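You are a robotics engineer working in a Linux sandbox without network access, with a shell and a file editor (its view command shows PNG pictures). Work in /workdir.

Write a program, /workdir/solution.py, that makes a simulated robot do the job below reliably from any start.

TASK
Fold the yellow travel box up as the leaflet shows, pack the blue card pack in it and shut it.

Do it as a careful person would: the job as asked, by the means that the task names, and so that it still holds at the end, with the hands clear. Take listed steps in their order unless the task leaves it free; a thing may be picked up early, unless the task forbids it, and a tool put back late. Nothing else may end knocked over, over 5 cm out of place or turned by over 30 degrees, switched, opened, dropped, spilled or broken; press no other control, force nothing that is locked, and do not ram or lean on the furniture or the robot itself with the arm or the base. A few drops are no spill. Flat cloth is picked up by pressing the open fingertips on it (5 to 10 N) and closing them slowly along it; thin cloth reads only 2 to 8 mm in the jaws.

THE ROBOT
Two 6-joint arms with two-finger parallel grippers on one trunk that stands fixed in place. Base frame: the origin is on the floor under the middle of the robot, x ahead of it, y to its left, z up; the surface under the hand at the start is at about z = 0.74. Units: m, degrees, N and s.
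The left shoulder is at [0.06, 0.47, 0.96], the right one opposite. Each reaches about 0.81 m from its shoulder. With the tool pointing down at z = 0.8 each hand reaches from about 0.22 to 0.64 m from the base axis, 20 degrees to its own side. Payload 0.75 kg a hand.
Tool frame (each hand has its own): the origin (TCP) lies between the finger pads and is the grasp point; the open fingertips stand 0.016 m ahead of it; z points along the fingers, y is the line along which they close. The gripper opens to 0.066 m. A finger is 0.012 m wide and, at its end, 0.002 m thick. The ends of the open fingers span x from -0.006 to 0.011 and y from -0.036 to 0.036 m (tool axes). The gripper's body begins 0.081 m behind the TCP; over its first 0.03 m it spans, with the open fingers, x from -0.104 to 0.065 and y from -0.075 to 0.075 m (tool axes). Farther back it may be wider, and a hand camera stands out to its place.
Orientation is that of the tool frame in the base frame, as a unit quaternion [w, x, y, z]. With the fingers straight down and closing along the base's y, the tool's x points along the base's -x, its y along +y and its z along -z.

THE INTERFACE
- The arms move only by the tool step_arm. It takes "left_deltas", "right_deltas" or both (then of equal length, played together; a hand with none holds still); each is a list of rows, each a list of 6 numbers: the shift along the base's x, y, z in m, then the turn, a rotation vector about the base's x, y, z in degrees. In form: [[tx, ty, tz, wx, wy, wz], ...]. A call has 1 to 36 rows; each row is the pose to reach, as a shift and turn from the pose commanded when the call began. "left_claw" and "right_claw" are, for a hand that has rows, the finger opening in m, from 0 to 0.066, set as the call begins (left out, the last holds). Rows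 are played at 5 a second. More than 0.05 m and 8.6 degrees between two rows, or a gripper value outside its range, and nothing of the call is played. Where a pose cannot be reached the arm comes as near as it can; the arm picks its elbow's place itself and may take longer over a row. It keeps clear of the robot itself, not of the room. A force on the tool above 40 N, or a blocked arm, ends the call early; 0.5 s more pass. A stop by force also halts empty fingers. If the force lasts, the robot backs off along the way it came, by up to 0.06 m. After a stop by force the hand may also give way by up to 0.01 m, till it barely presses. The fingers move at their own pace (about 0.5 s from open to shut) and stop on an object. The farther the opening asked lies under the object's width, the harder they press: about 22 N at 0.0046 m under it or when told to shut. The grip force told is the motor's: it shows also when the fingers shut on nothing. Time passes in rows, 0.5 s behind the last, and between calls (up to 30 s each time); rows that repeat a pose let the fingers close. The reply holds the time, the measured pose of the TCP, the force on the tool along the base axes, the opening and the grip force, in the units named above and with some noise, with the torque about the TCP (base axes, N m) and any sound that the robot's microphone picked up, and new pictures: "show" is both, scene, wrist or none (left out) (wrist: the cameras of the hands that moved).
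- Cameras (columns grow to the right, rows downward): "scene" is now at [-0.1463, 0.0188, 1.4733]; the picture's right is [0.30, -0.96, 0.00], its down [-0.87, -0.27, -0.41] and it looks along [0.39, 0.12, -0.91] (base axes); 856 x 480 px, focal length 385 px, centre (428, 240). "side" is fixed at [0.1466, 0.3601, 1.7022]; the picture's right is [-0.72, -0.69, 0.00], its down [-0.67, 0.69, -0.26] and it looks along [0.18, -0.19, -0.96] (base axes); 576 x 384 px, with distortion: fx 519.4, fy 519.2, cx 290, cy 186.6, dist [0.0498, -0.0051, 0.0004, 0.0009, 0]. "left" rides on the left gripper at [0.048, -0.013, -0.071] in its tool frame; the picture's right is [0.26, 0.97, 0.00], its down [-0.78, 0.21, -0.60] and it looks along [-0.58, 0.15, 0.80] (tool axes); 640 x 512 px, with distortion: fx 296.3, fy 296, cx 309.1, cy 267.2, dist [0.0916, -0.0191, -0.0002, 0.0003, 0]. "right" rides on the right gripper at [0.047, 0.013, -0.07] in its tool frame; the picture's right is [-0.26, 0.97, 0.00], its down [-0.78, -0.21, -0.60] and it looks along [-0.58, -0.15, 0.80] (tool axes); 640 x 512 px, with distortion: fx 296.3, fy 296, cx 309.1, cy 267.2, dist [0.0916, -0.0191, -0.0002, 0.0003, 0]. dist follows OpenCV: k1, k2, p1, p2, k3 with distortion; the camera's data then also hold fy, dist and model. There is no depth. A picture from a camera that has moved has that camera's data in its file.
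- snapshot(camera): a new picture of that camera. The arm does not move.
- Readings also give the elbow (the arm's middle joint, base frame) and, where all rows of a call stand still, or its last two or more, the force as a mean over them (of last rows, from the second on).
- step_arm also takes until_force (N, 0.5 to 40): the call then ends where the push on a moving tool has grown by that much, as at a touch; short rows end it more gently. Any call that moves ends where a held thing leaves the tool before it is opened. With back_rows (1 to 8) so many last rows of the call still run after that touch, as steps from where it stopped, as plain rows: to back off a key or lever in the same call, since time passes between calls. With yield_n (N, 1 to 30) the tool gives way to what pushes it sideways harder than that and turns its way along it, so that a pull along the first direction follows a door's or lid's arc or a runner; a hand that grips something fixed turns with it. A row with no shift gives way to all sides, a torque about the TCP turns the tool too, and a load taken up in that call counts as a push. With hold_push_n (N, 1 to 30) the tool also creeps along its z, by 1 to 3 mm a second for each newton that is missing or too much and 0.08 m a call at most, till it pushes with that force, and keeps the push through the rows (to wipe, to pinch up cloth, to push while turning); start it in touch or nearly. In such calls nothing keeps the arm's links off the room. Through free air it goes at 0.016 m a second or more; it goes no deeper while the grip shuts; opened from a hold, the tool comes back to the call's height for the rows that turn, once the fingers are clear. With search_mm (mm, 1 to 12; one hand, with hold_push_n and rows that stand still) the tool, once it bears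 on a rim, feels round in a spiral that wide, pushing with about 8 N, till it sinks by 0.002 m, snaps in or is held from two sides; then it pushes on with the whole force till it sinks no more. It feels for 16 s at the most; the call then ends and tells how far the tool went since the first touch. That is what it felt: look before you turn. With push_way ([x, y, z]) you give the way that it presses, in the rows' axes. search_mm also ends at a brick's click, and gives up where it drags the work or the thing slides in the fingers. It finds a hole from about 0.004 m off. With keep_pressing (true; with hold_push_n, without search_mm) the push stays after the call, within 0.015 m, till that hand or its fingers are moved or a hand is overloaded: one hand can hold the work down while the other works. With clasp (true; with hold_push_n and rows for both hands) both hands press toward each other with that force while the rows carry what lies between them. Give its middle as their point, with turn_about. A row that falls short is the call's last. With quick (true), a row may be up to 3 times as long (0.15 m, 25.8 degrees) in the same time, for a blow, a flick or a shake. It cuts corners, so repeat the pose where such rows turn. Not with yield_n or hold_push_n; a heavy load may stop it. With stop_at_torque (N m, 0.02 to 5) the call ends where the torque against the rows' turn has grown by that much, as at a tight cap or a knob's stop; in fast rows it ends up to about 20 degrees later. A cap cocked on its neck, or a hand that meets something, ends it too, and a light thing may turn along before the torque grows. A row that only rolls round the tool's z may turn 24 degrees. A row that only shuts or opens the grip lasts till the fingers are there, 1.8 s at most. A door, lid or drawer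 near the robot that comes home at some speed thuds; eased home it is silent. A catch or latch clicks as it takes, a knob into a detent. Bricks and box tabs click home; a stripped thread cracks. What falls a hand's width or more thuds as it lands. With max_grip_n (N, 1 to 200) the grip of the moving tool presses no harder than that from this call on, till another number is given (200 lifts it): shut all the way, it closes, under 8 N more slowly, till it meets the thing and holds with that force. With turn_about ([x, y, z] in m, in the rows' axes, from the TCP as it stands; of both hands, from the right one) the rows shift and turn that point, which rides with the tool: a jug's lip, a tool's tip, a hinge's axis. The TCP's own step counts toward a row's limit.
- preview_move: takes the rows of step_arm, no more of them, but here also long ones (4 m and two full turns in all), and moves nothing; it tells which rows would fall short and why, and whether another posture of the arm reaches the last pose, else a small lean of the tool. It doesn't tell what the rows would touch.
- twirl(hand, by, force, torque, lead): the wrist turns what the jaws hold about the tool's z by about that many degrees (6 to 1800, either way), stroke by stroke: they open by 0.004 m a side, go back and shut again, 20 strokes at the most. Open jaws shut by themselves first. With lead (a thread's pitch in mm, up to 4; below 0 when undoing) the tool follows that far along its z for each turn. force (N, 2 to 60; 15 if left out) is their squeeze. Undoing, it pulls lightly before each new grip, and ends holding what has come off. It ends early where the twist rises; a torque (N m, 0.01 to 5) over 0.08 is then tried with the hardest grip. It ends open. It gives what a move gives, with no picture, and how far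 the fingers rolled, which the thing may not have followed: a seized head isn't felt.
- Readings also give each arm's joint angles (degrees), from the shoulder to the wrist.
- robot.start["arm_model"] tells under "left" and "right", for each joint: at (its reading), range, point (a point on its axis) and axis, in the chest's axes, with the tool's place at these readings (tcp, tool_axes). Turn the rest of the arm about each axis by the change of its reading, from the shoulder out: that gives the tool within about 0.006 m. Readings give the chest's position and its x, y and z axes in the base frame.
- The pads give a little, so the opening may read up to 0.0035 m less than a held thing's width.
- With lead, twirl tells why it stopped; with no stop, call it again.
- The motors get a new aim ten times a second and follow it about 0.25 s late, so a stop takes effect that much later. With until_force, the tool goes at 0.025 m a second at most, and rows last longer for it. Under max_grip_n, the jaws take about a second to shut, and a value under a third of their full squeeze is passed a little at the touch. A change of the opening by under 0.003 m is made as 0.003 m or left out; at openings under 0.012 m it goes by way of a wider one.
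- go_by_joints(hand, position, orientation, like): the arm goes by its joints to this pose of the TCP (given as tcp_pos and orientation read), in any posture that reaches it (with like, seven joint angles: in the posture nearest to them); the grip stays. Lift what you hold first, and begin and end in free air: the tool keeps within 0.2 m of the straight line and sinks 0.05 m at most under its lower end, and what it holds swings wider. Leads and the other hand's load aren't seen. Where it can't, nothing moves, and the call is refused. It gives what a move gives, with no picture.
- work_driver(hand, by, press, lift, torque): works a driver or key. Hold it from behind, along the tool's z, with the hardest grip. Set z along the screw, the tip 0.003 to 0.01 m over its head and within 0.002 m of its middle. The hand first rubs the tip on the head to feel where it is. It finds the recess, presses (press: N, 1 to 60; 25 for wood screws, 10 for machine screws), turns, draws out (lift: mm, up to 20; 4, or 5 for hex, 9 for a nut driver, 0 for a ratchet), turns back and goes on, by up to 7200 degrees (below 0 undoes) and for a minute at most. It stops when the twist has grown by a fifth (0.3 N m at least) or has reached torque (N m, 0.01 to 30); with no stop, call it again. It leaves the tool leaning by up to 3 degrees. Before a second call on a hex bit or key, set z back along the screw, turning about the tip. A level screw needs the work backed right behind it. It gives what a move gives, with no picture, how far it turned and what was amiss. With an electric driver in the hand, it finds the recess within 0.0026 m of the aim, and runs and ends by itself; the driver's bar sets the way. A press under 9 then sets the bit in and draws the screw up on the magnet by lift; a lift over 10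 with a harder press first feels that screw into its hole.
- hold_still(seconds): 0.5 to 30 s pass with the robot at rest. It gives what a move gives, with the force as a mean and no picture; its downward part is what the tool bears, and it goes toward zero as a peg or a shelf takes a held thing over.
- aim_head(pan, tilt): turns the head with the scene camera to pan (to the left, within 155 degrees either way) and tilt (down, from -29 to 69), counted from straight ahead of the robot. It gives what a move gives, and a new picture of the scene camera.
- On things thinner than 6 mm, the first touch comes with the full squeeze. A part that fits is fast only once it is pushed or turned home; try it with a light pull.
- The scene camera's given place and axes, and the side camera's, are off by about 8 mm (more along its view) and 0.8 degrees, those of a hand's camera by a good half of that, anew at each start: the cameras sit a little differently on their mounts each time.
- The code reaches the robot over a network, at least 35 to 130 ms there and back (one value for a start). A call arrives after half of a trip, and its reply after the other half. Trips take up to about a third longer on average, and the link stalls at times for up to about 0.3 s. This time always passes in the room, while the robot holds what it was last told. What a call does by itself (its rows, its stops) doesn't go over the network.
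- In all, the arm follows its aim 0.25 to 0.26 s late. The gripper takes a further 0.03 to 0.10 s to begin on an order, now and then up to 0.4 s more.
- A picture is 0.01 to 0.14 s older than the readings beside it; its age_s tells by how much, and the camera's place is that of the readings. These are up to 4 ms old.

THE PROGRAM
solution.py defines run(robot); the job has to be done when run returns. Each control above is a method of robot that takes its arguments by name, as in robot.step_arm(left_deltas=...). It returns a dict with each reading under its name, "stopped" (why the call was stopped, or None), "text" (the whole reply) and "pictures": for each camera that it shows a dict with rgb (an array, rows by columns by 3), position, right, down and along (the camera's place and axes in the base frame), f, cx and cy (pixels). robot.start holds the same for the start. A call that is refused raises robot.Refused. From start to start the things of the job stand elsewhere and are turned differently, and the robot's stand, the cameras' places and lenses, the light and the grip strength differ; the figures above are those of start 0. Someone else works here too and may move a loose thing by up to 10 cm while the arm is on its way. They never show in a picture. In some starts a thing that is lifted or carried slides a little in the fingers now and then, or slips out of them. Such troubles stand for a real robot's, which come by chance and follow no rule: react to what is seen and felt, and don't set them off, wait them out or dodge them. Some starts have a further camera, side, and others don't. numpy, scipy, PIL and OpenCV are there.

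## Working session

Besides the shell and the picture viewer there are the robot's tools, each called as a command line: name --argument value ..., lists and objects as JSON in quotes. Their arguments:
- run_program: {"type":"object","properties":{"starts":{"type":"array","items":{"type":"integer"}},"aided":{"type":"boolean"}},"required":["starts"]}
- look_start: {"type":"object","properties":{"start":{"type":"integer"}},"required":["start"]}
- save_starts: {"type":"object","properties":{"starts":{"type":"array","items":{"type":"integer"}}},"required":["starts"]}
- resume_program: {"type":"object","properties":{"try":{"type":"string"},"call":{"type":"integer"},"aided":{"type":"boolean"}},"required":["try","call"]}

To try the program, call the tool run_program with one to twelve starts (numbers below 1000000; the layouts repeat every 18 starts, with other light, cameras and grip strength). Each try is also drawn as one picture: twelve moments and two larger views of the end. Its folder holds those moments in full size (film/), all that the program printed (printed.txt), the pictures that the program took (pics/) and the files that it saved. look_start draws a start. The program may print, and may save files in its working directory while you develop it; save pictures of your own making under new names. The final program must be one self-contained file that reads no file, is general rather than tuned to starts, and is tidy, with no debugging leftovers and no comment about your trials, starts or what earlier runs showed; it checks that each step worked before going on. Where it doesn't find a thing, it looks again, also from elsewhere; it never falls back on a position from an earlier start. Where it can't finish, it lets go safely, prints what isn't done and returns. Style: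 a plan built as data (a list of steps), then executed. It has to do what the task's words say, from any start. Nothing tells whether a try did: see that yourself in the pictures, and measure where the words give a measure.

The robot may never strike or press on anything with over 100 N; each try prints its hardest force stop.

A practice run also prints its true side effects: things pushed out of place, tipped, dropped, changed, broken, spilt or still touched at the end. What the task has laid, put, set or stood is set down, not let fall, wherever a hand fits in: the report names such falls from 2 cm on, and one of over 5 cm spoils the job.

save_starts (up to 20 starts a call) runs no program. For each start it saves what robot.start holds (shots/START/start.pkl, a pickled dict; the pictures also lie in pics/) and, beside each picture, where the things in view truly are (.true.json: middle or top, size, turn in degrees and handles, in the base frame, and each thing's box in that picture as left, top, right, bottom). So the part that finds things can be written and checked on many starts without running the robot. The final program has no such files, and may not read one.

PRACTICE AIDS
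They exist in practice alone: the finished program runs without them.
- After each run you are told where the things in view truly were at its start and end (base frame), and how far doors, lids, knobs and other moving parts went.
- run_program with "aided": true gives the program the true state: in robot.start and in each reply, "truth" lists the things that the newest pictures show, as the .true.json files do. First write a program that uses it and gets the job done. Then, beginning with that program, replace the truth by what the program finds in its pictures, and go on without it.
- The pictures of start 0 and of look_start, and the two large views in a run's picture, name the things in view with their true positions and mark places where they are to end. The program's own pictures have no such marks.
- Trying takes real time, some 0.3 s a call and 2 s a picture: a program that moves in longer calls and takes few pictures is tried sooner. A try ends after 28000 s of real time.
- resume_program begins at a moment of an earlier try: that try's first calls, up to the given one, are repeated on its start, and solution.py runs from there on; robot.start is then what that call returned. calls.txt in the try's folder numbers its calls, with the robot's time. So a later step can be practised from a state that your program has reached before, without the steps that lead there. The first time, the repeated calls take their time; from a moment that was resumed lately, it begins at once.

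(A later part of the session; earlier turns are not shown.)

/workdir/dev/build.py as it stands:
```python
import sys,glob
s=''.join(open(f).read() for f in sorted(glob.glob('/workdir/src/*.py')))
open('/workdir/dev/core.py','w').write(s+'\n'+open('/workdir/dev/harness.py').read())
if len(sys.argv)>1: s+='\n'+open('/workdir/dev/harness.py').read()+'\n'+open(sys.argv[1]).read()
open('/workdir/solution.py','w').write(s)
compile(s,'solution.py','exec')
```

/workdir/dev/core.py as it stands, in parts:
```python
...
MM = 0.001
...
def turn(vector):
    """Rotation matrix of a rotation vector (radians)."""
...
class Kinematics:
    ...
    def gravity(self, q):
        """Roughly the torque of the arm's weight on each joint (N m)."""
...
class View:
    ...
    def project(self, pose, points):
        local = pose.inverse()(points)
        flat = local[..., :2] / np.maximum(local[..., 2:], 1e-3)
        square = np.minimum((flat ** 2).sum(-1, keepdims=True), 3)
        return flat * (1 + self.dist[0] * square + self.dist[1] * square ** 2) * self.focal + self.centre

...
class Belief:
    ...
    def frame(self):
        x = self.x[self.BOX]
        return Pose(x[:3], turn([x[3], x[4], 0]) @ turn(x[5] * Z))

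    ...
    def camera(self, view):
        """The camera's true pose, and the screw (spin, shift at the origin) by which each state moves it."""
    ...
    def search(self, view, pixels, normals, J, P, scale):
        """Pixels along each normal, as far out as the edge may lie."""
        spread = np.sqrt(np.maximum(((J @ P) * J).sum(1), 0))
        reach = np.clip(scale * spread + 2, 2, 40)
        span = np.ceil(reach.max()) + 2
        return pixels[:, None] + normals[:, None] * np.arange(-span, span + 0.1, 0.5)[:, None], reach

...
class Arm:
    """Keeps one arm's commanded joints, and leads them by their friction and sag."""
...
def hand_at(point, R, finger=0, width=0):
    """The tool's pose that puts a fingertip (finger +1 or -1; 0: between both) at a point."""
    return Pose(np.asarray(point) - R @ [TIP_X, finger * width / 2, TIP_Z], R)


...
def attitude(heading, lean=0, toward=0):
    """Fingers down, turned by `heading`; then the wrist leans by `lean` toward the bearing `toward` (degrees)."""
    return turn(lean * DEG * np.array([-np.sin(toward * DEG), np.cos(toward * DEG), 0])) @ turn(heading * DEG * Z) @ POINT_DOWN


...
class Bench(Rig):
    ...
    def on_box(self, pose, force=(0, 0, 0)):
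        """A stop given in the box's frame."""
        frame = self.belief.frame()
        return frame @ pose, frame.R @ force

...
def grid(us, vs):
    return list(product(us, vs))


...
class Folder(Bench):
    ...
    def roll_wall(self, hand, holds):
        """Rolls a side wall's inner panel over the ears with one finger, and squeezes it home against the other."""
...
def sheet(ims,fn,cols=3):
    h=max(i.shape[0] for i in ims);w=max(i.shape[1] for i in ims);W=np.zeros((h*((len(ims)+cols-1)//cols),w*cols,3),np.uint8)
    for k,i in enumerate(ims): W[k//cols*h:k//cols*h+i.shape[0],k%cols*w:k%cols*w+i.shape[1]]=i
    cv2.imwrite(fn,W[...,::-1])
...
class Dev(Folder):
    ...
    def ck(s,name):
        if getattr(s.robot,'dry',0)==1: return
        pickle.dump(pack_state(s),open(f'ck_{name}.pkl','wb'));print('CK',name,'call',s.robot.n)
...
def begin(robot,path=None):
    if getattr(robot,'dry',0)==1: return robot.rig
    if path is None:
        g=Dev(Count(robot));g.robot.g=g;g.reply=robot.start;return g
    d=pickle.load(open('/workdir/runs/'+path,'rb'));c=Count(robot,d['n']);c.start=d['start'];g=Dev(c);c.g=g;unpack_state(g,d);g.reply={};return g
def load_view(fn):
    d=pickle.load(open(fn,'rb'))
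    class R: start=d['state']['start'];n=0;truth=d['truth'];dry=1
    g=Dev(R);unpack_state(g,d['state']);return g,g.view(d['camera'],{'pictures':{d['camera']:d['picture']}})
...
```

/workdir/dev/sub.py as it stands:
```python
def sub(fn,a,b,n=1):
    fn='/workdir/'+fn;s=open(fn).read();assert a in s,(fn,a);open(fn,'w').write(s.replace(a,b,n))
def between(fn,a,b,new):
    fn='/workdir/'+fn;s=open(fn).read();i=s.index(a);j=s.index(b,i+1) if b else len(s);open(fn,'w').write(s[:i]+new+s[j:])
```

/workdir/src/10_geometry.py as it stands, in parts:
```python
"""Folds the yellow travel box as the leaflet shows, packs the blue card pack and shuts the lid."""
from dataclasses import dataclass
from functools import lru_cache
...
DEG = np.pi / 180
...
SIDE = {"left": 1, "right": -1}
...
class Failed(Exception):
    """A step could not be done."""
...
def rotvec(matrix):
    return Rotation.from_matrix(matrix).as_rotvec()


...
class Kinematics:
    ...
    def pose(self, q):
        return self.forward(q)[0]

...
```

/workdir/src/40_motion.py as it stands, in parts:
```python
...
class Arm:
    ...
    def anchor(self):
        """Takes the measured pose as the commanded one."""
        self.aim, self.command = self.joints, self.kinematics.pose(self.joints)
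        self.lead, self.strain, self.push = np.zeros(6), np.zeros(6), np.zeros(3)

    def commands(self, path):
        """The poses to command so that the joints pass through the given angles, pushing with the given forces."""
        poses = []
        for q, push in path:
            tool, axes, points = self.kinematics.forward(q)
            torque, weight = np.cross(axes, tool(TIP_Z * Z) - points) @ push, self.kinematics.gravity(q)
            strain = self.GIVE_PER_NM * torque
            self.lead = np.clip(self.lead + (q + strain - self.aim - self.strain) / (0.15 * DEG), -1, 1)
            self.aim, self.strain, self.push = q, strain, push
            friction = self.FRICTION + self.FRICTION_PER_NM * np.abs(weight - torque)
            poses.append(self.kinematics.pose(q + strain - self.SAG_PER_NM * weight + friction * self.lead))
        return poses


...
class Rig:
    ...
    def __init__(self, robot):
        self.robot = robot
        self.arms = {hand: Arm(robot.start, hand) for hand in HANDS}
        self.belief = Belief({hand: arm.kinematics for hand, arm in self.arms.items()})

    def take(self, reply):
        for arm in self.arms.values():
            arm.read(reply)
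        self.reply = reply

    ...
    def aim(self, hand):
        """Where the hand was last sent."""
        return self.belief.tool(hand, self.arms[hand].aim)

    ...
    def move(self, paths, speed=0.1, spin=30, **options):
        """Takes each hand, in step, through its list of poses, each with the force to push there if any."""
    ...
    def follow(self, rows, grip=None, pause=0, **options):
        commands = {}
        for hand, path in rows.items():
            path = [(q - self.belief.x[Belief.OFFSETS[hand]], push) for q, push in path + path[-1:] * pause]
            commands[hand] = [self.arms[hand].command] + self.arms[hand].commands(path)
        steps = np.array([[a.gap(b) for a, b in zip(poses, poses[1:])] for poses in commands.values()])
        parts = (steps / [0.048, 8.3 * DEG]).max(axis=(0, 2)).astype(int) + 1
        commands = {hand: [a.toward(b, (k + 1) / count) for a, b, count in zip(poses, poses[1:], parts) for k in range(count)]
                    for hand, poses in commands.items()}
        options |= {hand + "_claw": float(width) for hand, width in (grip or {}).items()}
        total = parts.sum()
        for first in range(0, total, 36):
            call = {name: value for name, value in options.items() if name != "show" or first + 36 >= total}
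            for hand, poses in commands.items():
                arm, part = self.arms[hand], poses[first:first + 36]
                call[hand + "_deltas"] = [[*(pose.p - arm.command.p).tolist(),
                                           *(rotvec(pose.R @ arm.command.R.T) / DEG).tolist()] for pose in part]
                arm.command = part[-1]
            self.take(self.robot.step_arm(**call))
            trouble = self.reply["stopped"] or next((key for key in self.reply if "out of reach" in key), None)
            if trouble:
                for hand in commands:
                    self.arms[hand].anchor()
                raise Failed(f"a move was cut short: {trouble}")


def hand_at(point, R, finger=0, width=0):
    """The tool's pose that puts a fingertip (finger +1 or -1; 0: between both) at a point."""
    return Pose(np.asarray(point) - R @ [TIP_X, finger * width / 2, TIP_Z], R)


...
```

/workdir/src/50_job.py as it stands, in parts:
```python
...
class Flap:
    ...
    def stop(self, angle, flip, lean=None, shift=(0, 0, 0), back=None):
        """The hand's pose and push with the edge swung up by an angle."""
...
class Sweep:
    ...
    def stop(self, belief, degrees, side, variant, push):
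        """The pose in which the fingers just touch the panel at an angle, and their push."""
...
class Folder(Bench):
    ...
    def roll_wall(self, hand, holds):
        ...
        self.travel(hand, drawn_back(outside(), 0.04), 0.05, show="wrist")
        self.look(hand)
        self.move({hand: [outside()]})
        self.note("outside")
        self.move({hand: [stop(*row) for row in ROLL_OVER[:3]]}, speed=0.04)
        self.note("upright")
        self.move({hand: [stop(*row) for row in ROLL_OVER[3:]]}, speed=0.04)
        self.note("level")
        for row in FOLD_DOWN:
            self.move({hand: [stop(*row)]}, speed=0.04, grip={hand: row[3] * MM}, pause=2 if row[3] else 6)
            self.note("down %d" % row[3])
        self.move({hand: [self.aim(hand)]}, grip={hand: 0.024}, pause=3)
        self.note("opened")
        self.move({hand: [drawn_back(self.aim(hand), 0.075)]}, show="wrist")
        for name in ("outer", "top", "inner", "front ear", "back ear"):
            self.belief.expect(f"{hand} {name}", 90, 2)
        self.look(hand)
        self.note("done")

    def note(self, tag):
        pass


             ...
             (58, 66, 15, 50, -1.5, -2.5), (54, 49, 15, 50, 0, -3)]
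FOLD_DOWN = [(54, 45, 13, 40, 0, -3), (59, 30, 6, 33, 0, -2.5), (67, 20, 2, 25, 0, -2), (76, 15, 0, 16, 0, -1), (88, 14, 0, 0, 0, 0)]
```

View /workdir/runs/033_start10/sheet.png

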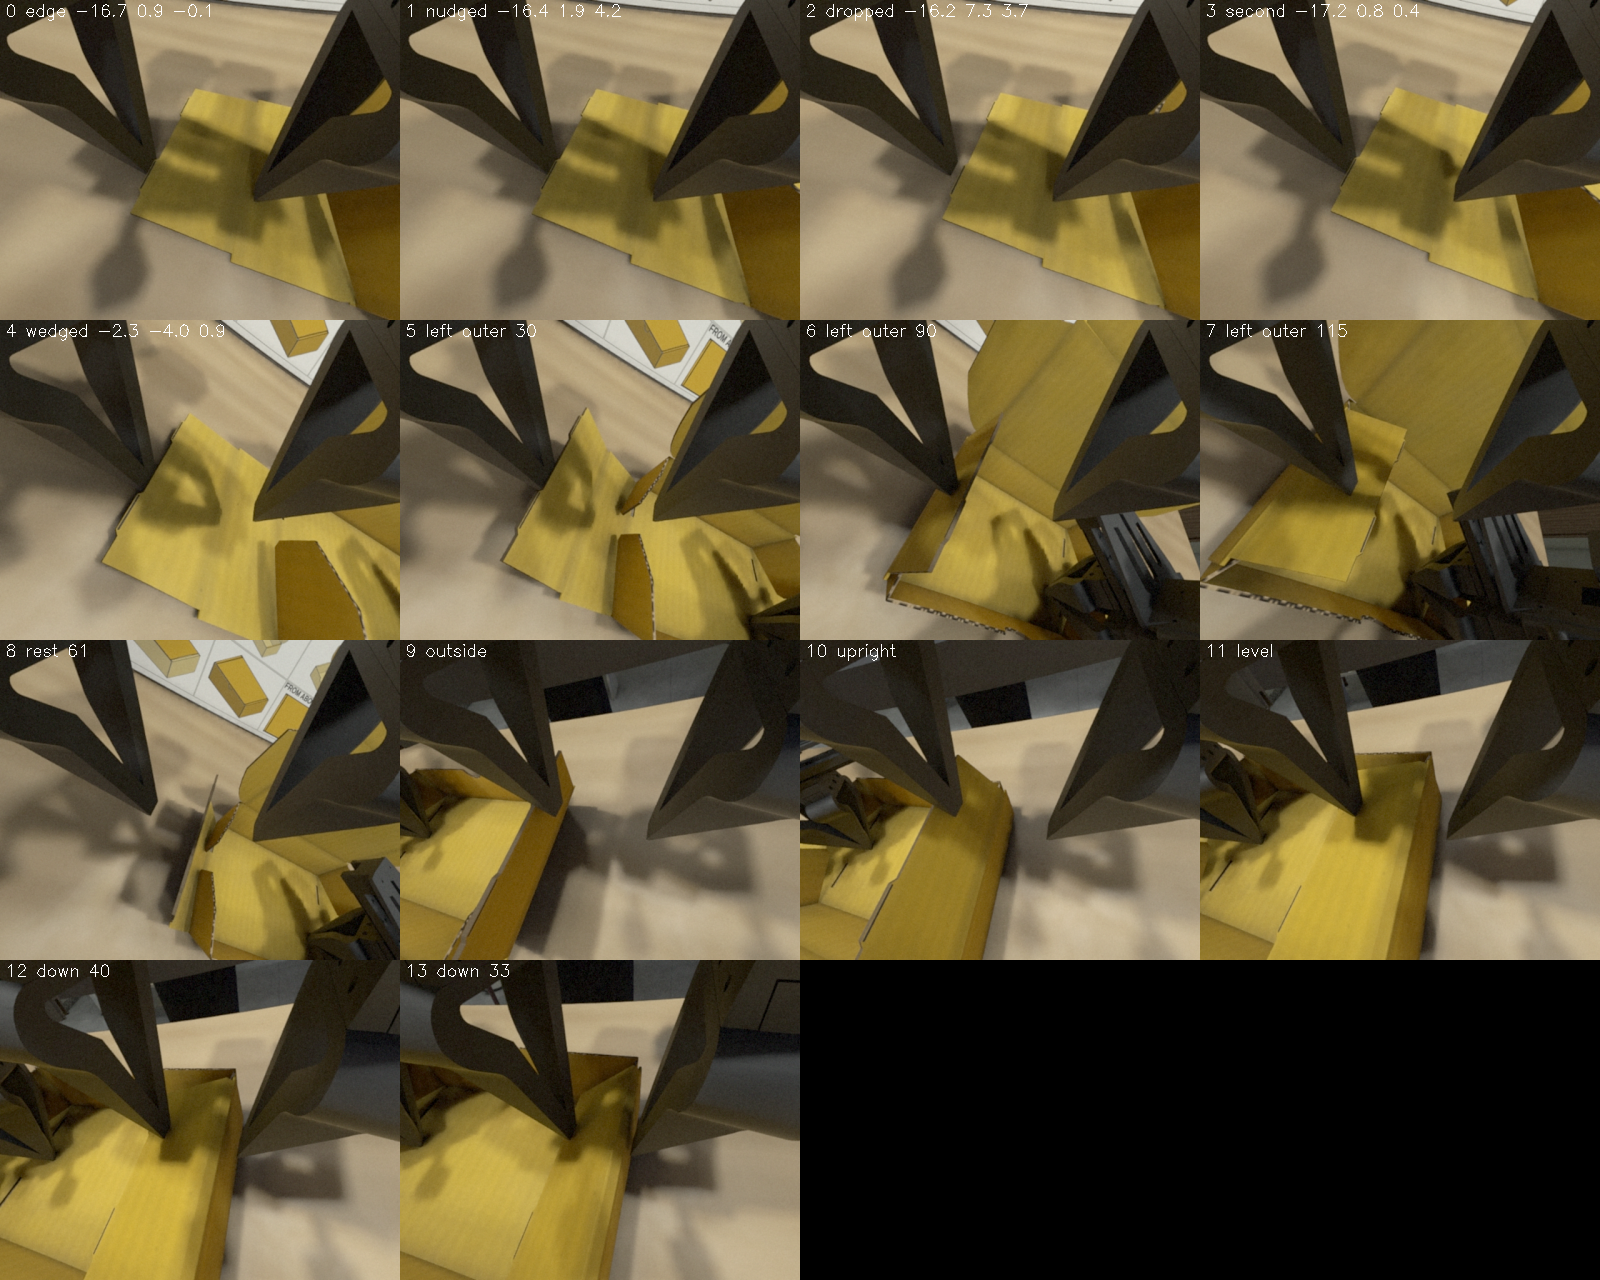

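```bash
cd /workdir && python3 - <<'E'
import sys;sys.path.insert(0,'dev')
from sub import *
f='src/40_motion.py'
between(f,"        total = parts.sum()","\n\ndef hand_at",'''        done, total = 0, parts.sum()
        while done < total:
            call = {name: value for name, value in options.items() if name != "show" or done + 36 >= total}
            for hand, poses in commands.items():
                arm, part = self.arms[hand], poses[done:done + 36]
                call[hand + "_deltas"] = [[*(pose.p - arm.command.p).tolist(),
                                           *(rotvec(pose.R @ arm.command.R.T) / DEG).tolist()] for pose in part]
                arm.command = part[-1]
            self.take(self.robot.step_arm(**call))
            trouble = self.reply["stopped"] or next((key for key in self.reply if "out of reach" in key), None)
            if trouble and "left the tool" in trouble and not self.carrying:
                for hand in commands:
                    self.arms[hand].command = self.arms[hand].kinematics.pose(self.arms[hand].joints)
                done += max(0, int(re.search(r"\\d+", trouble).group()) - 2)
            elif trouble:
                for hand in commands:
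                    self.arms[hand].anchor()
                raise Failed(f"a move was cut short: {trouble}")
            else:
                done += 36
''')
sub(f,"        self.robot = robot\n","        self.robot, self.carrying = robot, False\n")
sub('src/10_geometry.py',"from dataclasses import dataclass","import re\nfrom dataclasses import dataclass")
E
cat > dev/f5.py <<'E'
def run(robot):
    g=begin(robot,'033_start10/ck_left_up.pkl');g.carrying=False
    h='left';s=SIDE[h];holds=grid((-20,-10,0),-s*np.array([0,20,40,60]))
    g.roll_wall(h,holds);g.ck(h+'_rolled')
E
python3 dev/build.py dev/f5.py
```

```text
(no output)
```

resume_program --try "033_start10" --call 199 --aided true

```text
start 10: the program ran to its end; ended at 528 s after 25 calls; force stops 0; side effects: travel box is still touched; picture: runs/034_start10/film.png
truly, at the start (base frame, m): yellow travel box middle [0.398, 0.168, 0.741], turned -76.0 degrees; blue card pack middle [0.419, -0.208, 0.752], turned -86.0 degrees; yellow travel box inside top [0.402, 0.169, 0.742], turned -76.0 degrees; yellow travel box left outer wall middle [0.37, 0.279, 0.741], turned to -0.0 degrees (shut 90.0, open 0.0); yellow travel box left front ear middle [0.295, 0.258, 0.741], turned to -0.0 degrees (shut 90.0, open 0.0); yellow travel box left wall top middle [0.364, 0.304, 0.741], turned to 0.0 degrees (shut 90.0, open 0.0); yellow travel box left inner wall middle [0.357, 0.329, 0.741], turned to 0.0 degrees (shut 90.0, open 0.0); yellow travel box front wall middle [0.322, 0.149, 0.741], turned to 0.0 degrees (shut 90.0, open 0.0); yellow travel box left back ear middle [0.446, 0.297, 0.741], turned to 0.0 degrees (shut 90.0, open 0.0); yellow travel box back wall middle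 [0.475, 0.188, 0.741], turned to -0.0 degrees (shut 90.0, open 0.0); yellow travel box right front ear middle [0.351, 0.04, 0.741], turned to -0.0 degrees (shut 90.0, open 0.0); yellow travel box left lid wing middle [0.529, 0.305, 0.741], turned to 0.0 degrees (shut 90.0, open 0.0); yellow travel box right inner wall middle [0.439, 0.008, 0.741], turned to 0.0 degrees (shut 90.0, open 0.0); yellow travel box right wall top middle [0.433, 0.033, 0.741], turned to 0.0 degrees (shut 90.0, open 0.0); yellow travel box right outer wall middle [0.427, 0.058, 0.741], turned to 0.0 degrees (shut 90.0, open 0.0); yellow travel box lid middle [0.551, 0.208, 0.741], turned to -0.0 degrees (shut 90.0, open 0.0)
truly, at the end (base frame, m): yellow travel box middle [0.417, 0.035, 0.741], turned -95.0 degrees; blue card pack middle [0.36, -0.25, 0.752], turned -86.0 degrees; yellow travel box inside top [0.421, 0.034, 0.742], turned -95.0 degrees; yellow travel box right front ear middle [0.373, -0.056, 0.766], turned to 75.1 degrees (shut 90.0, open 0.0); yellow travel box right outer wall middle [0.407, -0.079, 0.741], turned to 0.0 degrees (shut 90.0, open 0.0); yellow travel box right back ear middle [0.445, -0.063, 0.766], turned to 74.0 degrees (shut 90.0, open 0.0); yellow travel box right wall top middle [0.405, -0.105, 0.741], turned to -0.2 degrees (shut 90.0, open 0.0); yellow travel box left inner wall middle [0.426, 0.136, 0.795], turned to 68.5 degrees (shut 90.0, open 0.0); yellow travel box front wall middle [0.358, 0.04, 0.764], turned to 81.3 degrees (shut 90.0, open 0.0); yellow travel box left wall top middle [0.428, 0.155, 0.78], turned to 26.7 degrees (shut 90.0, open 0.0); yellow travel box right inner wall middle [0.402, -0.131, 0.741], turned to 0.5 degrees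 (shut 90.0, open 0.0); yellow travel box left lid wing middle [0.488, 0.127, 0.845], turned to 20.4 degrees (shut 90.0, open 0.0); yellow travel box back wall middle [0.477, 0.029, 0.764], turned to 81.0 degrees (shut 90.0, open 0.0); yellow travel box left outer wall middle [0.427, 0.14, 0.759], turned to 50.9 degrees (shut 90.0, open 0.0); yellow travel box left back ear middle [0.461, 0.123, 0.766], turned to 80.3 degrees (shut 90.0, open 0.0); yellow travel box right lid wing middle [0.476, -0.071, 0.845], turned to 0.4 degrees (shut 90.0, open 0.0)
truly, parts that move: yellow travel box left outer wall turns from 90 (shut) to 0 (open) degrees: -0 at the start, -0 to 95.5 on the way, 50.9 at the end; yellow travel box left front ear turns from 90 (shut) to 0 (open) degrees: -0 at the start, -0 to 119.2 on the way, 89.2 at the end; yellow travel box left wall top turns from 90 (shut) to 0 (open) degrees: 0 at the start, 0 to 54.5 on the way, 26.7 at the end; yellow travel box left inner wall turns from 90 (shut) to 0 (open) degrees: 0 at the start, 0 to 123.1 on the way, 68.5 at the end; yellow travel box front wall turns from 90 (shut) to 0 (open) degrees: 0 at the start, 0 to 82.3 on the way, 81.3 at the end; yellow travel box left back ear turns from 90 (shut) to 0 (open) degrees: 0 at the start, 0 to 111.3 on the way, 80.3 at the end; yellow travel box back wall turns from 90 (shut) to 0 (open) degrees: -0 at the start, -0 to 81 on the way, 81 at the end; yellow travel box right front ear turns from 90 (shut) to 0 (open) degrees: -0 at the start, -0 to 75.4 on the way, 75.1 at the end
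  chose right clear 9 cost 3.6 ease 17 tip [  0. -60.   1.] lean 15 to -160 cube 46 
[0] outside: tip [-21.8 188.5  57.8] f [-2.  2.  0.] w 50 box [0.413, 0.03, 0.741] -5 t0 back=75 front=79 lbe=76 li=2 lo=51 lt=19 lw=20 rbe=74 rfe=75 ri=0 | bel 413 39 -4 seen 167 0.71
[1] upright: tip [-23.2 135.1  69.5] f [-2.  4. -0.] w 50 box [0.414, 0.03, 0.741] -5 t0 back=75 front=78 lbe=88 lfe=88 li=2 lo=84 lt=21 lw=20 rbe=74 rfe=75 ri=0 | bel 413 39 -4 seen 167 0.71
[2] level: tip [-23.6 101.7  33.9] f [-2.  2.  4.] w 50 box [0.414, 0.03, 0.741] -5 t0 back=76 front=79 lbe=100 lfe=100 li=45 lo=92 lt=50 lw=20 rbe=74 rfe=75 ri=0 | bel 413 39 -4 seen 167 0.71
[3] down 40: tip [-24.3  94.6  33.1] f [-2.  3.  2.] w 40 box [0.414, 0.03, 0.741] -5 t0 back=76 front=79 lbe=95 lfe=94 li=60 lo=91 lt=47 lw=20 rbe=74 rfe=75 ri=0 | bel 413 39 -4 seen 167 0.71
[4] down 33: tip [-23.9  91.9  25.4] f [-1.  3.  3.] w 33 box [0.414, 0.03, 0.741] -5 t0 back=77 front=79 lbe=90 lfe=89 li=92 lo=89 lt=38 lw=20 rbe=74 rfe=75 ri=0 | bel 413 39 -4 seen 167 0.71
  KEY 214 stopped in row 4 (left hand) the held thing left the tool; the commanded pose is now the measured one
[5] down 25: tip [-22.5  77.6  24. ] f [-3.  4.  1.] w 26 box [0.414, 0.03, 0.741] -5 t0 back=78 front=79 lbe=89 lfe=90 li=108 lo=89 lt=34 lw=20 rbe=74 rfe=75 ri=0 | bel 413 39 -4 seen 167 0.71
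[6] down 16: tip [-19.   80.   23.6] f [-1.  2.  1.] w 18 box [0.416, 0.028, 0.741] -6 t0 back=79 front=80 lbe=89 lfe=89 li=115 lo=90 lt=38 lw=20 rbe=74 rfe=75 ri=0 | bel 413 39 -4 seen 167 0.71
[7] down 0: tip [-18.4  83.8  23.8] f [ 2. -3. -2.] w 6 box [0.418, 0.026, 0.741] -5 t0 back=81 front=81 lbe=90 li=123 lo=90 lt=54 lw=20 rbe=74 rfe=75 ri=0 | bel 413 39 -4 seen 167 0.71
[8] opened: tip [-17.3  83.2  25. ] f [ 3. -3. -1.] w 24 box [0.418, 0.033, 0.741] -6 t0 back=81 front=81 lbe=89 lfe=89 li=104 lo=88 lt=41 lw=20 rbe=74 rfe=75 ri=0 | bel 413 39 -4 seen 167 0.71
[9] done: tip [-31.3  83.5  97.3] f [-1.  1. -2.] w 24 box [0.417, 0.035, 0.741] -5 t0 back=81 front=81 lbe=80 li=68 lo=51 lt=27 lw=20 rbe=74 rfe=75 ri=0 | bel 416 38 -4 seen 97 0.57
CK left_rolled call 224
```

```bash
cd /workdir && tail -16 runs/034_start10/calls.txt | cut -c1-260; python3 - <<'E'
import sys;sys.path.insert(0,'dev')
from core import *
L=pickle.load(open('runs/034_start10/log.pkl','rb'));g,v=load_view(sorted(glob.glob('runs/034_start10/views/*'))[-1])
k=g.arms['left'].kinematics
for n,name,d in L:
    if name=='step_arm':
        c,j,f,m,a=d['left'];print(n,'cmd-meas',(k.pose(c).p-k.pose(j).p)*1e3,'aim-meas',(k.pose(a).p-k.pose(j).p)*1e3,(a-j)/DEG,f)
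E
```

```text
209 514.9 s snapshot
210 516.0 s step_arm
211 516.1 s snapshot
212 517.5 s step_arm
213 517.5 s snapshot
214 519.3 s step_arm
215 520.3 s step_arm
216 520.3 s snapshot
217 522.0 s step_arm
218 522.1 s snapshot
219 524.1 s step_arm
220 524.1 s snapshot
221 525.8 s step_arm
222 525.8 s snapshot
223 527.2 s step_arm
224 527.6 s snapshot
200 cmd-meas [ 3.58 -0.48 14.39] aim-meas [-0.12 -1.12  0.68] [ 0.05 -0.09  0.14  0.51 -0.23 -0.45] [ 1.4 -1.8 -1.2]
201 cmd-meas [ 3.88 -0.58 13.99] aim-meas [ 0.18 -1.23  0.28] [ 0.05  0.    0.08  0.53 -0.25 -0.48] [ 2.5 -1.6 -1.4]
202 cmd-meas [ 3.98 -0.88 13.79] aim-meas [ 0.28 -1.52  0.08] [ 0.07  0.07  0.01  0.53 -0.24 -0.57] [ 1.8 -0.7 -2. ]
203 cmd-meas [ 1.94 -3.33 12.05] aim-meas [ 0.55 -0.01  0.25] [-0.14  0.11 -0.24  0.27  0.33 -0.33] [ 2.5 -1.6 -0.2]
204 cmd-meas [ 4.2  -6.53  5.93] aim-meas [ 0.05 -0.47 -1.03] [ 0.14  0.13  0.06 -0.24 -0.37  0.1 ] [-2.2  2.   0.3]
206 cmd-meas [ 2.9  -6.2   8.07] aim-meas [ 2.41  5.   -1.07] [-0.68 -0.01  0.2   0.08  0.16 -0.23] [-2.2  3.8  0. ]
208 cmd-meas [ 3.12 -4.55  6.5 ] aim-meas [2.16 0.43 1.65] [-0.24 -0.06 -0.29  0.01  0.3   0.02] [-2.   2.3  3.9]
210 cmd-meas [ 2.27 -5.89  7.04] aim-meas [ 1.81 -1.84  2.45] [ 0.07 -0.08 -0.38 -0.36  0.03  0.29] [-2.   3.2  2.3]
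212 cmd-meas [ 2.22 -4.76  5.89] aim-meas [ 1.23 -0.13  0.49] [-0.1   0.14 -0.42  0.03  0.44 -0.22] [-1.1  3.2  3. ]
214 cmd-meas [ 2.02 -3.72  1.13] aim-meas [ 0.62  1.42 -4.86] [-0.26  0.5   0.18  0.29 -0.63 -0.36] [-0.4  0.   1.7]
215 cmd-meas [ 1.11 -3.22  0.84] aim-meas [-0.28  1.92 -5.16] [-0.19  0.5   0.22  0.21 -0.42 -0.35] [-2.7  3.7  1.1]
217 cmd-meas [-1.47 -1.79 -2.52] aim-meas [-3.53  4.08 -9.51] [ 0.01  0.87  0.43 -0.03 -0.06  0.  ] [-1.1  2.5  1. ]
219 cmd-meas [2.47 1.09 6.23] aim-meas [ -4.02   4.19 -10.72] [ 0.06  1.05  0.36 -0.09  0.02  0.44] [ 1.7 -3.2 -2.3]
221 cmd-meas [1.57 1.79 4.93] aim-meas [ -4.92   4.89 -12.02] [ 0.09  1.25  0.21 -0.02  0.46  0.51] [ 2.5 -3.4 -1.5]
223 cmd-meas [-1.33 -3.83 10.62] aim-meas [-4.27  4.42 -9.72] [ 0.18  0.54  1.06 -0.43 -0.33  0.18] [-0.9  0.9 -1.7]
```

```bash
cd /workdir && python3 - <<'E'
import sys;sys.path.insert(0,'dev')
from core import *
L=pickle.load(open('runs/034_start10/log.pkl','rb'));g,v=load_view(sorted(glob.glob('runs/034_start10/views/*'))[-1])
k=g.arms['left'].kinematics
for n,name,d in L:
    if n in(212,214):
        c,j,f,m,a=d['left'];s=-Arm.SAG_PER_NM*k.gravity(j);print(n,(k.pose(j+s).p-k.pose(j).p)*1e3,s/DEG,(c-j)/DEG)
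E
grep -l "stopped" runs/*/printed.txt | tail; grep -h "stopped" runs/*/printed.txt | cut -c1-200 | sort | uniq -c | sort -rn | head
```

```text
212 [ 4.17 -4.84 12.55] [-0.   -1.2  -0.42  0.03 -0.04  0.  ] [ 0.2  -0.16 -1.03 -0.1   0.69  0.08]
214 [ 4.14 -4.97 12.66] [-0.   -1.22 -0.42  0.01 -0.03  0.  ] [ 0.04  0.16 -0.48  0.16 -0.43 -0.06]
runs/002_start12/printed.txt
runs/012_start13/printed.txt
runs/016_start10/printed.txt
runs/024_start10/printed.txt
runs/028_start10/printed.txt
runs/029_start10/printed.txt
runs/033_start10/printed.txt
runs/034_start10/printed.txt
      3     raise Failed("a move was stopped: " + str(self.reply["stopped"]))
      2   KEY 214 stopped in row 4 (left hand) the held thing left the tool; the commanded pose is now the measured one
      1 {'stopped': None, 'text': 'right hand would fall short: row 2 (row 2: the arm is stretched; short by 0.324 m and 0.0 degrees; no clear posture reaches the last pose from here)', 'right hand would fall
      1 dict_keys(['stopped', 'text', 't', 'left_tcp_pos', 'left_orientation', 'left_contact_force', 'left_moment', 'left_grip_width', 'left_gripper_force', 'left_joint angles', 'left_elbow', 'right_tcp_pos',
      1 ['stopped', 'text', 'left hand would fall short', 'truth', 'pictures']
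      1 <run_path>.Failed: a move was stopped: stopped in row 4 (left hand): the arm was blocked (hand on something outside); the commanded pose is now the measured one
      1 <run_path>.Failed: a move was stopped: stopped in row 16 (left hand): the force on the tool passed its limit at 40 N (the readings are from after the stop) (hand on the other arm); the commanded pose 
      1 <run_path>.Failed: a move was stopped: stopped in row 10 (right hand): the force on the tool passed its limit at 40 N (the readings are from after the stop); the commanded pose is now the measured one
      1 <run_path>.Failed: a move was cut short: stopped in row 4 (left hand): the held thing left the tool; the commanded pose is now the measured one
      1 <run_path>.Failed: a move was cut short: stopped in row 17 (left hand): the arm was blocked; the commanded pose is now the measured one
```

```bash
cd /workdir && python3 - <<'E'
import sys;sys.path.insert(0,'dev')
from sub import *
f='src/40_motion.py'
sub(f,"""                for hand in commands:
                    self.arms[hand].command = self.arms[hand].kinematics.pose(self.arms[hand].joints)
""","""                for hand in commands:
                    self.arms[hand].halted()
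""")
sub(f,"""    def commands(self, path):""","""    def halted(self):
        \"\"\"The robot has stopped the arm and holds it where it is.\"\"\"
        self.command = self.kinematics.pose(self.joints - self.SAG_PER_NM * self.kinematics.gravity(self.joints))

    def commands(self, path):""")
f='src/50_job.py'
between(f,"        for row in FOLD_DOWN:","        self.move({hand: [self.aim(hand)]}, grip={hand: 0.024}","""        for row in FOLD_DOWN:
            self.move({hand: [stop(*row)]}, speed=0.04, grip={hand: row[3] * MM}, pause=2)
            self.note("down %d" % row[3])
        self.seat_wall(hand, stop)

    def seat_wall(self, hand, stop):
""")
sub(f,", (88, 14, 0, 0, 0, 0)]","]")
E
cat > dev/f5.py <<'E'
def run(robot):
    g=begin(robot,'033_start10/ck_left_up.pkl');g.carrying=False
    h='left';s=SIDE[h];holds=grid((-20,-10,0),-s*np.array([0,20,40,60]))
    def seat(h,stop):
        g.ck('left_down')
        g.move({h:[stop(84,18,0,6,0,0)]},grip={h:0},pause=8,max_grip_n=12);g.note('shut 12')
        for f in (8,16,24,30):
            g.move({h:[stop(84,15,0,6,0,-f)]},speed=.02,pause=2);g.note('push %d'%f)
        g.move({h:[stop(84,15,0,6,0,0)]},speed=.02,pause=2);g.note('relax')
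        g.move({h:[g.aim(h)]},grip={h:.02},pause=3);g.note('open')
    Dev.seat_wall=lambda s,h,stop:seat(h,stop)
    g.roll_wall(h,holds)
E
python3 dev/build.py dev/f5.py
```

```text
(no output)
```

resume_program --try "033_start10" --call 199 --aided true

```text
start 10: the program ran to its end; ended at 536 s after 32 calls; force stops 0; side effects: travel box is still touched; travel box left inner is still touched; picture: runs/035_start10/film.png
truly, at the start (base frame, m): yellow travel box middle [0.398, 0.168, 0.741], turned -76.0 degrees; blue card pack middle [0.419, -0.208, 0.752], turned -86.0 degrees; yellow travel box inside top [0.402, 0.169, 0.742], turned -76.0 degrees; yellow travel box left outer wall middle [0.37, 0.279, 0.741], turned to -0.0 degrees (shut 90.0, open 0.0); yellow travel box left front ear middle [0.295, 0.258, 0.741], turned to -0.0 degrees (shut 90.0, open 0.0); yellow travel box left wall top middle [0.364, 0.304, 0.741], turned to 0.0 degrees (shut 90.0, open 0.0); yellow travel box left inner wall middle [0.357, 0.329, 0.741], turned to 0.0 degrees (shut 90.0, open 0.0); yellow travel box front wall middle [0.322, 0.149, 0.741], turned to 0.0 degrees (shut 90.0, open 0.0); yellow travel box left back ear middle [0.446, 0.297, 0.741], turned to 0.0 degrees (shut 90.0, open 0.0); yellow travel box back wall middle [0.475, 0.188, 0.741], turned to -0.0 degrees (shut 90.0, open 0.0); yellow travel box right front ear middle [0.351, 0.04, 0.741], turned to -0.0 degrees (shut 90.0, open 0.0); yellow travel box left lid wing middle [0.529, 0.305, 0.741], turned to 0.0 degrees (shut 90.0, open 0.0); yellow travel box right inner wall middle [0.439, 0.008, 0.741], turned to 0.0 degrees (shut 90.0, open 0.0); yellow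 travel box right wall top middle [0.433, 0.033, 0.741], turned to 0.0 degrees (shut 90.0, open 0.0); yellow travel box right outer wall middle [0.427, 0.058, 0.741], turned to 0.0 degrees (shut 90.0, open 0.0); yellow travel box lid middle [0.551, 0.208, 0.741], turned to -0.0 degrees (shut 90.0, open 0.0)
truly, at the end (base frame, m): yellow travel box middle [0.415, 0.031, 0.741], turned -95.0 degrees; blue card pack middle [0.36, -0.25, 0.752], turned -86.0 degrees; yellow travel box inside top [0.419, 0.031, 0.742], turned -95.0 degrees; yellow travel box left front ear middle [0.389, 0.122, 0.766], turned to 89.4 degrees (shut 90.0, open 0.0); yellow travel box left inner wall middle [0.423, 0.111, 0.769], turned to 111.3 degrees (shut 90.0, open 0.0); yellow travel box left outer wall middle [0.424, 0.122, 0.765], turned to 89.2 degrees (shut 90.0, open 0.0); yellow travel box left wall top middle [0.424, 0.12, 0.79], turned to 52.1 degrees (shut 90.0, open 0.0); yellow travel box right front ear middle [0.372, -0.06, 0.766], turned to 75.3 degrees (shut 90.0, open 0.0); yellow travel box right outer wall middle [0.405, -0.083, 0.741], turned to 0.3 degrees (shut 90.0, open 0.0); yellow travel box right back ear middle [0.442, -0.067, 0.766], turned to 74.2 degrees (shut 90.0, open 0.0); yellow travel box left back ear middle [0.458, 0.116, 0.766], turned to 89.4 degrees (shut 90.0, open 0.0); yellow travel box right wall top middle [0.403, -0.109, 0.741], turned to -0.3 degrees (shut 90.0, open 0.0); yellow travel box front wall middle [0.357, 0.036, 0.764], turned to 82.8 degrees (shut 90.0, open 0.0); yellow travel box back wall middle [0.474, 0.026, 0.764], turned to 82.8 degrees (shut 90.0, open 0.0); yellow travel box right inner wall middle [0.4, -0.134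, 0.741], turned to 0.5 degrees (shut 90.0, open 0.0); yellow travel box left lid wing middle [0.482, 0.124, 0.845], turned to 20.4 degrees (shut 90.0, open 0.0)
truly, parts that move: yellow travel box left outer wall turns from 90 (shut) to 0 (open) degrees: -0 at the start, -0 to 92.8 on the way, 89.2 at the end; yellow travel box left front ear turns from 90 (shut) to 0 (open) degrees: -0 at the start, -0 to 102.4 on the way, 89.4 at the end; yellow travel box left wall top turns from 90 (shut) to 0 (open) degrees: 0 at the start, 0 to 61.7 on the way, 52.1 at the end; yellow travel box left inner wall turns from 90 (shut) to 0 (open) degrees: 0 at the start, 0 to 120.9 on the way, 111.3 at the end; yellow travel box front wall turns from 90 (shut) to 0 (open) degrees: 0 at the start, 0 to 82.8 on the way, 82.8 at the end; yellow travel box left back ear turns from 90 (shut) to 0 (open) degrees: 0 at the start, 0 to 100.8 on the way, 89.4 at the end; yellow travel box back wall turns from 90 (shut) to 0 (open) degrees: -0 at the start, -0 to 82.8 on the way, 82.8 at the end; yellow travel box right front ear turns from 90 (shut) to 0 (open) degrees: -0 at the start, -0 to 75.3 on the way, 75.3 at the end
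5.4  69.8] f [-2.  3. -0.] w 50 box [0.414, 0.03, 0.741] -5 t0 back=75 front=78 lbe=88 lfe=88 li=2 lo=84 lt=20 lw=20 rbe=74 rfe=75 ri=0 | bel 413 39 -4 seen 166 0.72
[2] level: tip [-23.5 102.3  34.9] f [-3.  2.  4.] w 50 box [0.414, 0.03, 0.741] -5 t0 back=76 front=79 lbe=101 lfe=102 li=42 lo=93 lt=51 lw=20 rbe=74 rfe=75 ri=0 | bel 413 39 -4 seen 166 0.72
[3] down 40: tip [-23.9  95.4  33.6] f [-2.  3.  3.] w 40 box [0.414, 0.03, 0.741] -5 t0 back=76 front=79 lbe=96 lfe=95 li=58 lo=91 lt=47 lw=20 rbe=74 rfe=75 ri=0 | bel 413 39 -4 seen 166 0.72
[4] down 33: tip [-24.1  92.   25.5] f [-2.  2.  4.] w 33 box [0.414, 0.03, 0.741] -5 t0 back=76 front=79 lbe=91 lfe=90 li=92 lo=89 lt=37 lw=20 rbe=74 rfe=75 ri=0 | bel 413 39 -4 seen 166 0.72
[5] down 25: tip [-23.   78.3  22.9] f [-2.  5.  9.] w 26 box [0.414, 0.03, 0.741] -5 t0 back=78 front=79 lbe=89 lfe=89 li=108 lo=89 lt=34 lw=20 rbe=74 rfe=75 ri=0 | bel 413 39 -4 seen 166 0.72
[6] down 16: tip [-22.5  81.7  21.2] f [-7.  6. 13.] w 18 box [0.414, 0.03, 0.741] -5 t0 back=79 front=80 lbe=89 lfe=89 li=115 lo=90 lt=40 lw=20 rbe=74 rfe=75 ri=0 | bel 413 39 -4 seen 166 0.72
CK left_down call 217
[7] shut 12: tip [-22.7  84.6  20.8] f [ 1. -3.  2.] w 13 box [0.414, 0.03, 0.741] -5 t0 back=80 front=81 lbe=90 lfe=90 li=118 lo=90 lt=47 lw=20 rbe=74 rfe=75 ri=0 | bel 413 39 -4 seen 166 0.72
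[8] push 8: tip [-22.5  87.6  17.3] f [-1.  0. 11.] w 6 box [0.414, 0.03, 0.741] -5 t0 back=82 front=82 lbe=90 lfe=90 li=120 lo=90 lt=59 lw=20 rbe=74 rfe=75 ri=0 | bel 413 39 -4 seen 166 0.72
[9] push 16: tip [-23.6  87.5  14.6] f [ 5. -4. 12.] w 6 box [0.414, 0.03, 0.741] -5 t0 back=82 front=82 lbe=90 lfe=90 li=121 lo=90 lt=59 lw=20 rbe=74 rfe=75 ri=0 | bel 413 39 -4 seen 166 0.72
[10] push 24: tip [-27.6  87.9   6.4] f [ 7. -9. 13.] w 6 box [0.414, 0.031, 0.741] -5 t0 back=83 front=83 lbe=90 lfe=90 li=120 lo=90 lt=59 rbe=74 rfe=75 ri=0 | bel 413 39 -4 seen 166 0.72
[11] push 30: tip [-29.5  87.8   2.9] f [  8. -10.  17.] w 6 box [0.414, 0.031, 0.741] -5 t0 back=83 front=83 lbe=90 lfe=90 li=118 lo=90 lt=62 rbe=74 rfe=75 ri=0 | bel 413 39 -4 seen 166 0.72
[12] relax: tip [-27.1  89.    7.7] f [ 0. -1. -1.] w 6 box [0.415, 0.031, 0.743] -5 t1 back=83 front=83 lbe=90 lfe=90 li=118 lo=90 lt=62 rbe=74 rfe=75 ri=0 ro=1 | bel 413 39 -4 seen 166 0.72
[13] open: tip [-23.6  85.8  14.4] f [-0. -0. -3.] w 20 box [0.415, 0.031, 0.741] -5 t0 back=83 front=83 lbe=89 lfe=89 li=111 lo=89 lt=52 lw=20 rbe=74 rfe=75 ri=0 | bel 413 39 -4 seen 166 0.72
```

```bash
cd /workdir && ls runs/035_start10/views runs/035_start10/film | head -50 | tr '\n' ' '; python3 - <<'E'
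import sys;sys.path.insert(0,'dev')
from core import *
ims=[]
for n in (213,215,217,219,221,227):
    fn=glob.glob(f'runs/035_start10/views/{n}_*')
    if not fn: print('no',n);continue
    g,v=load_view(fn[0]);cam=g.belief.camera(v)[0];c=v.project(cam,g.belief.frame()([-.03,.086,.04]))
    a=(255*(v.rgb/255.)**.55).astype(np.uint8);im=cv2.resize(cv2.getRectSubPix(a,(200,200),(float(c[0]),float(c[1])))[::-1,::-1],None,fx=2.2,fy=2.2,interpolation=cv2.INTER_CUBIC).copy();cv2.putText(im,str(n),(5,16),0,.55,(255,255,255),1);ims.append(im)
sheet(ims,'/tmp/a.png',3)
E
```

```text
runs/035_start10/film: 00_492s.png 01_492s.png 02_492s.png 03_519s.png 04_519s.png 05_519s.png 06_519s.png 07_519s.png 08_519s.png 09_536s.png 10_536s.png 11_536s.png  runs/035_start10/views: 201_right.pkl 203_left.pkl 205_left.pkl 207_left.pkl 209_left.pkl 211_left.pkl 213_left.pkl 215_left.pkl 217_left.pkl 219_left.pkl 221_left.pkl 223_left.pkl 225_left.pkl 227_left.pkl 229_left.pkl 231_left.pkl 
```

View /tmp/a.png

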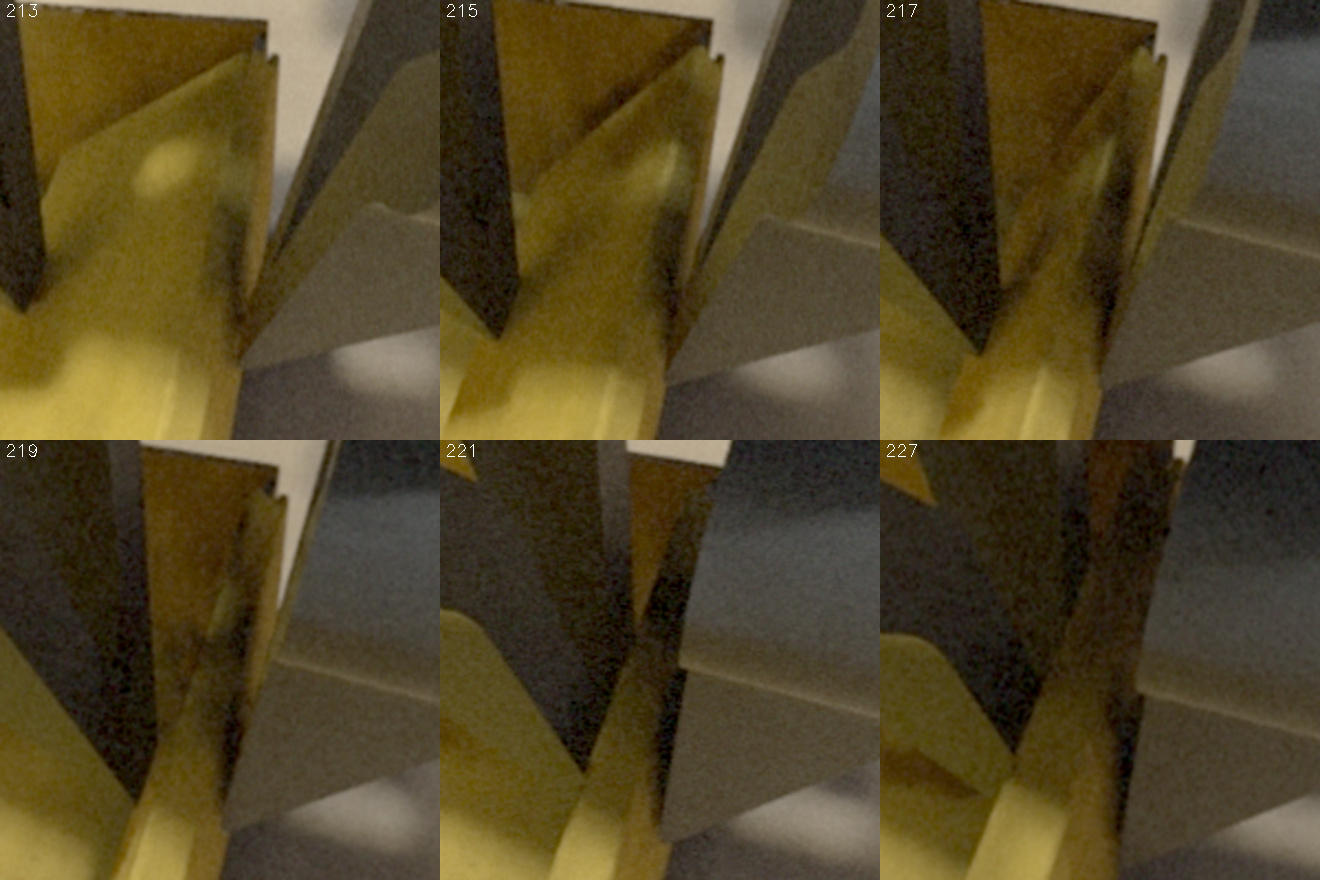

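```bash
cd /workdir && cat > dev/f6.py <<'E'
def run(robot):
    g=begin(robot,'035_start10/ck_left_down.pkl');h='left';side=1
    def stop(v,w,lean,width,*push):
        R=turn(-7*DEG*Y)@attitude(180,lean,90*side)
        return g.on_box(hand_at(np.array([-18,v*side,w])*MM,R,side,width*MM),(0,push[0]*side,push[1]))
    for k in range(3):
        g.move({h:[stop(84,24,0,6,0,0)]},pause=2)
        g.move({h:[g.aim(h)]},grip={h:0},pause=8);g.note('shut %.0f'%g.reply['left_gripper_force'])
        for f in (16,28):
            g.move({h:[stop(84,16,0,6,0,-f)]},speed=.02,pause=2);g.note('push %d'%f)
        g.move({h:[stop(84,16,0,6,0,0)]},speed=.02)
        g.move({h:[g.aim(h)]},grip={h:.012},pause=3);g.note('open')
E
python3 dev/build.py dev/f6.py
```

```text
(no output)
```

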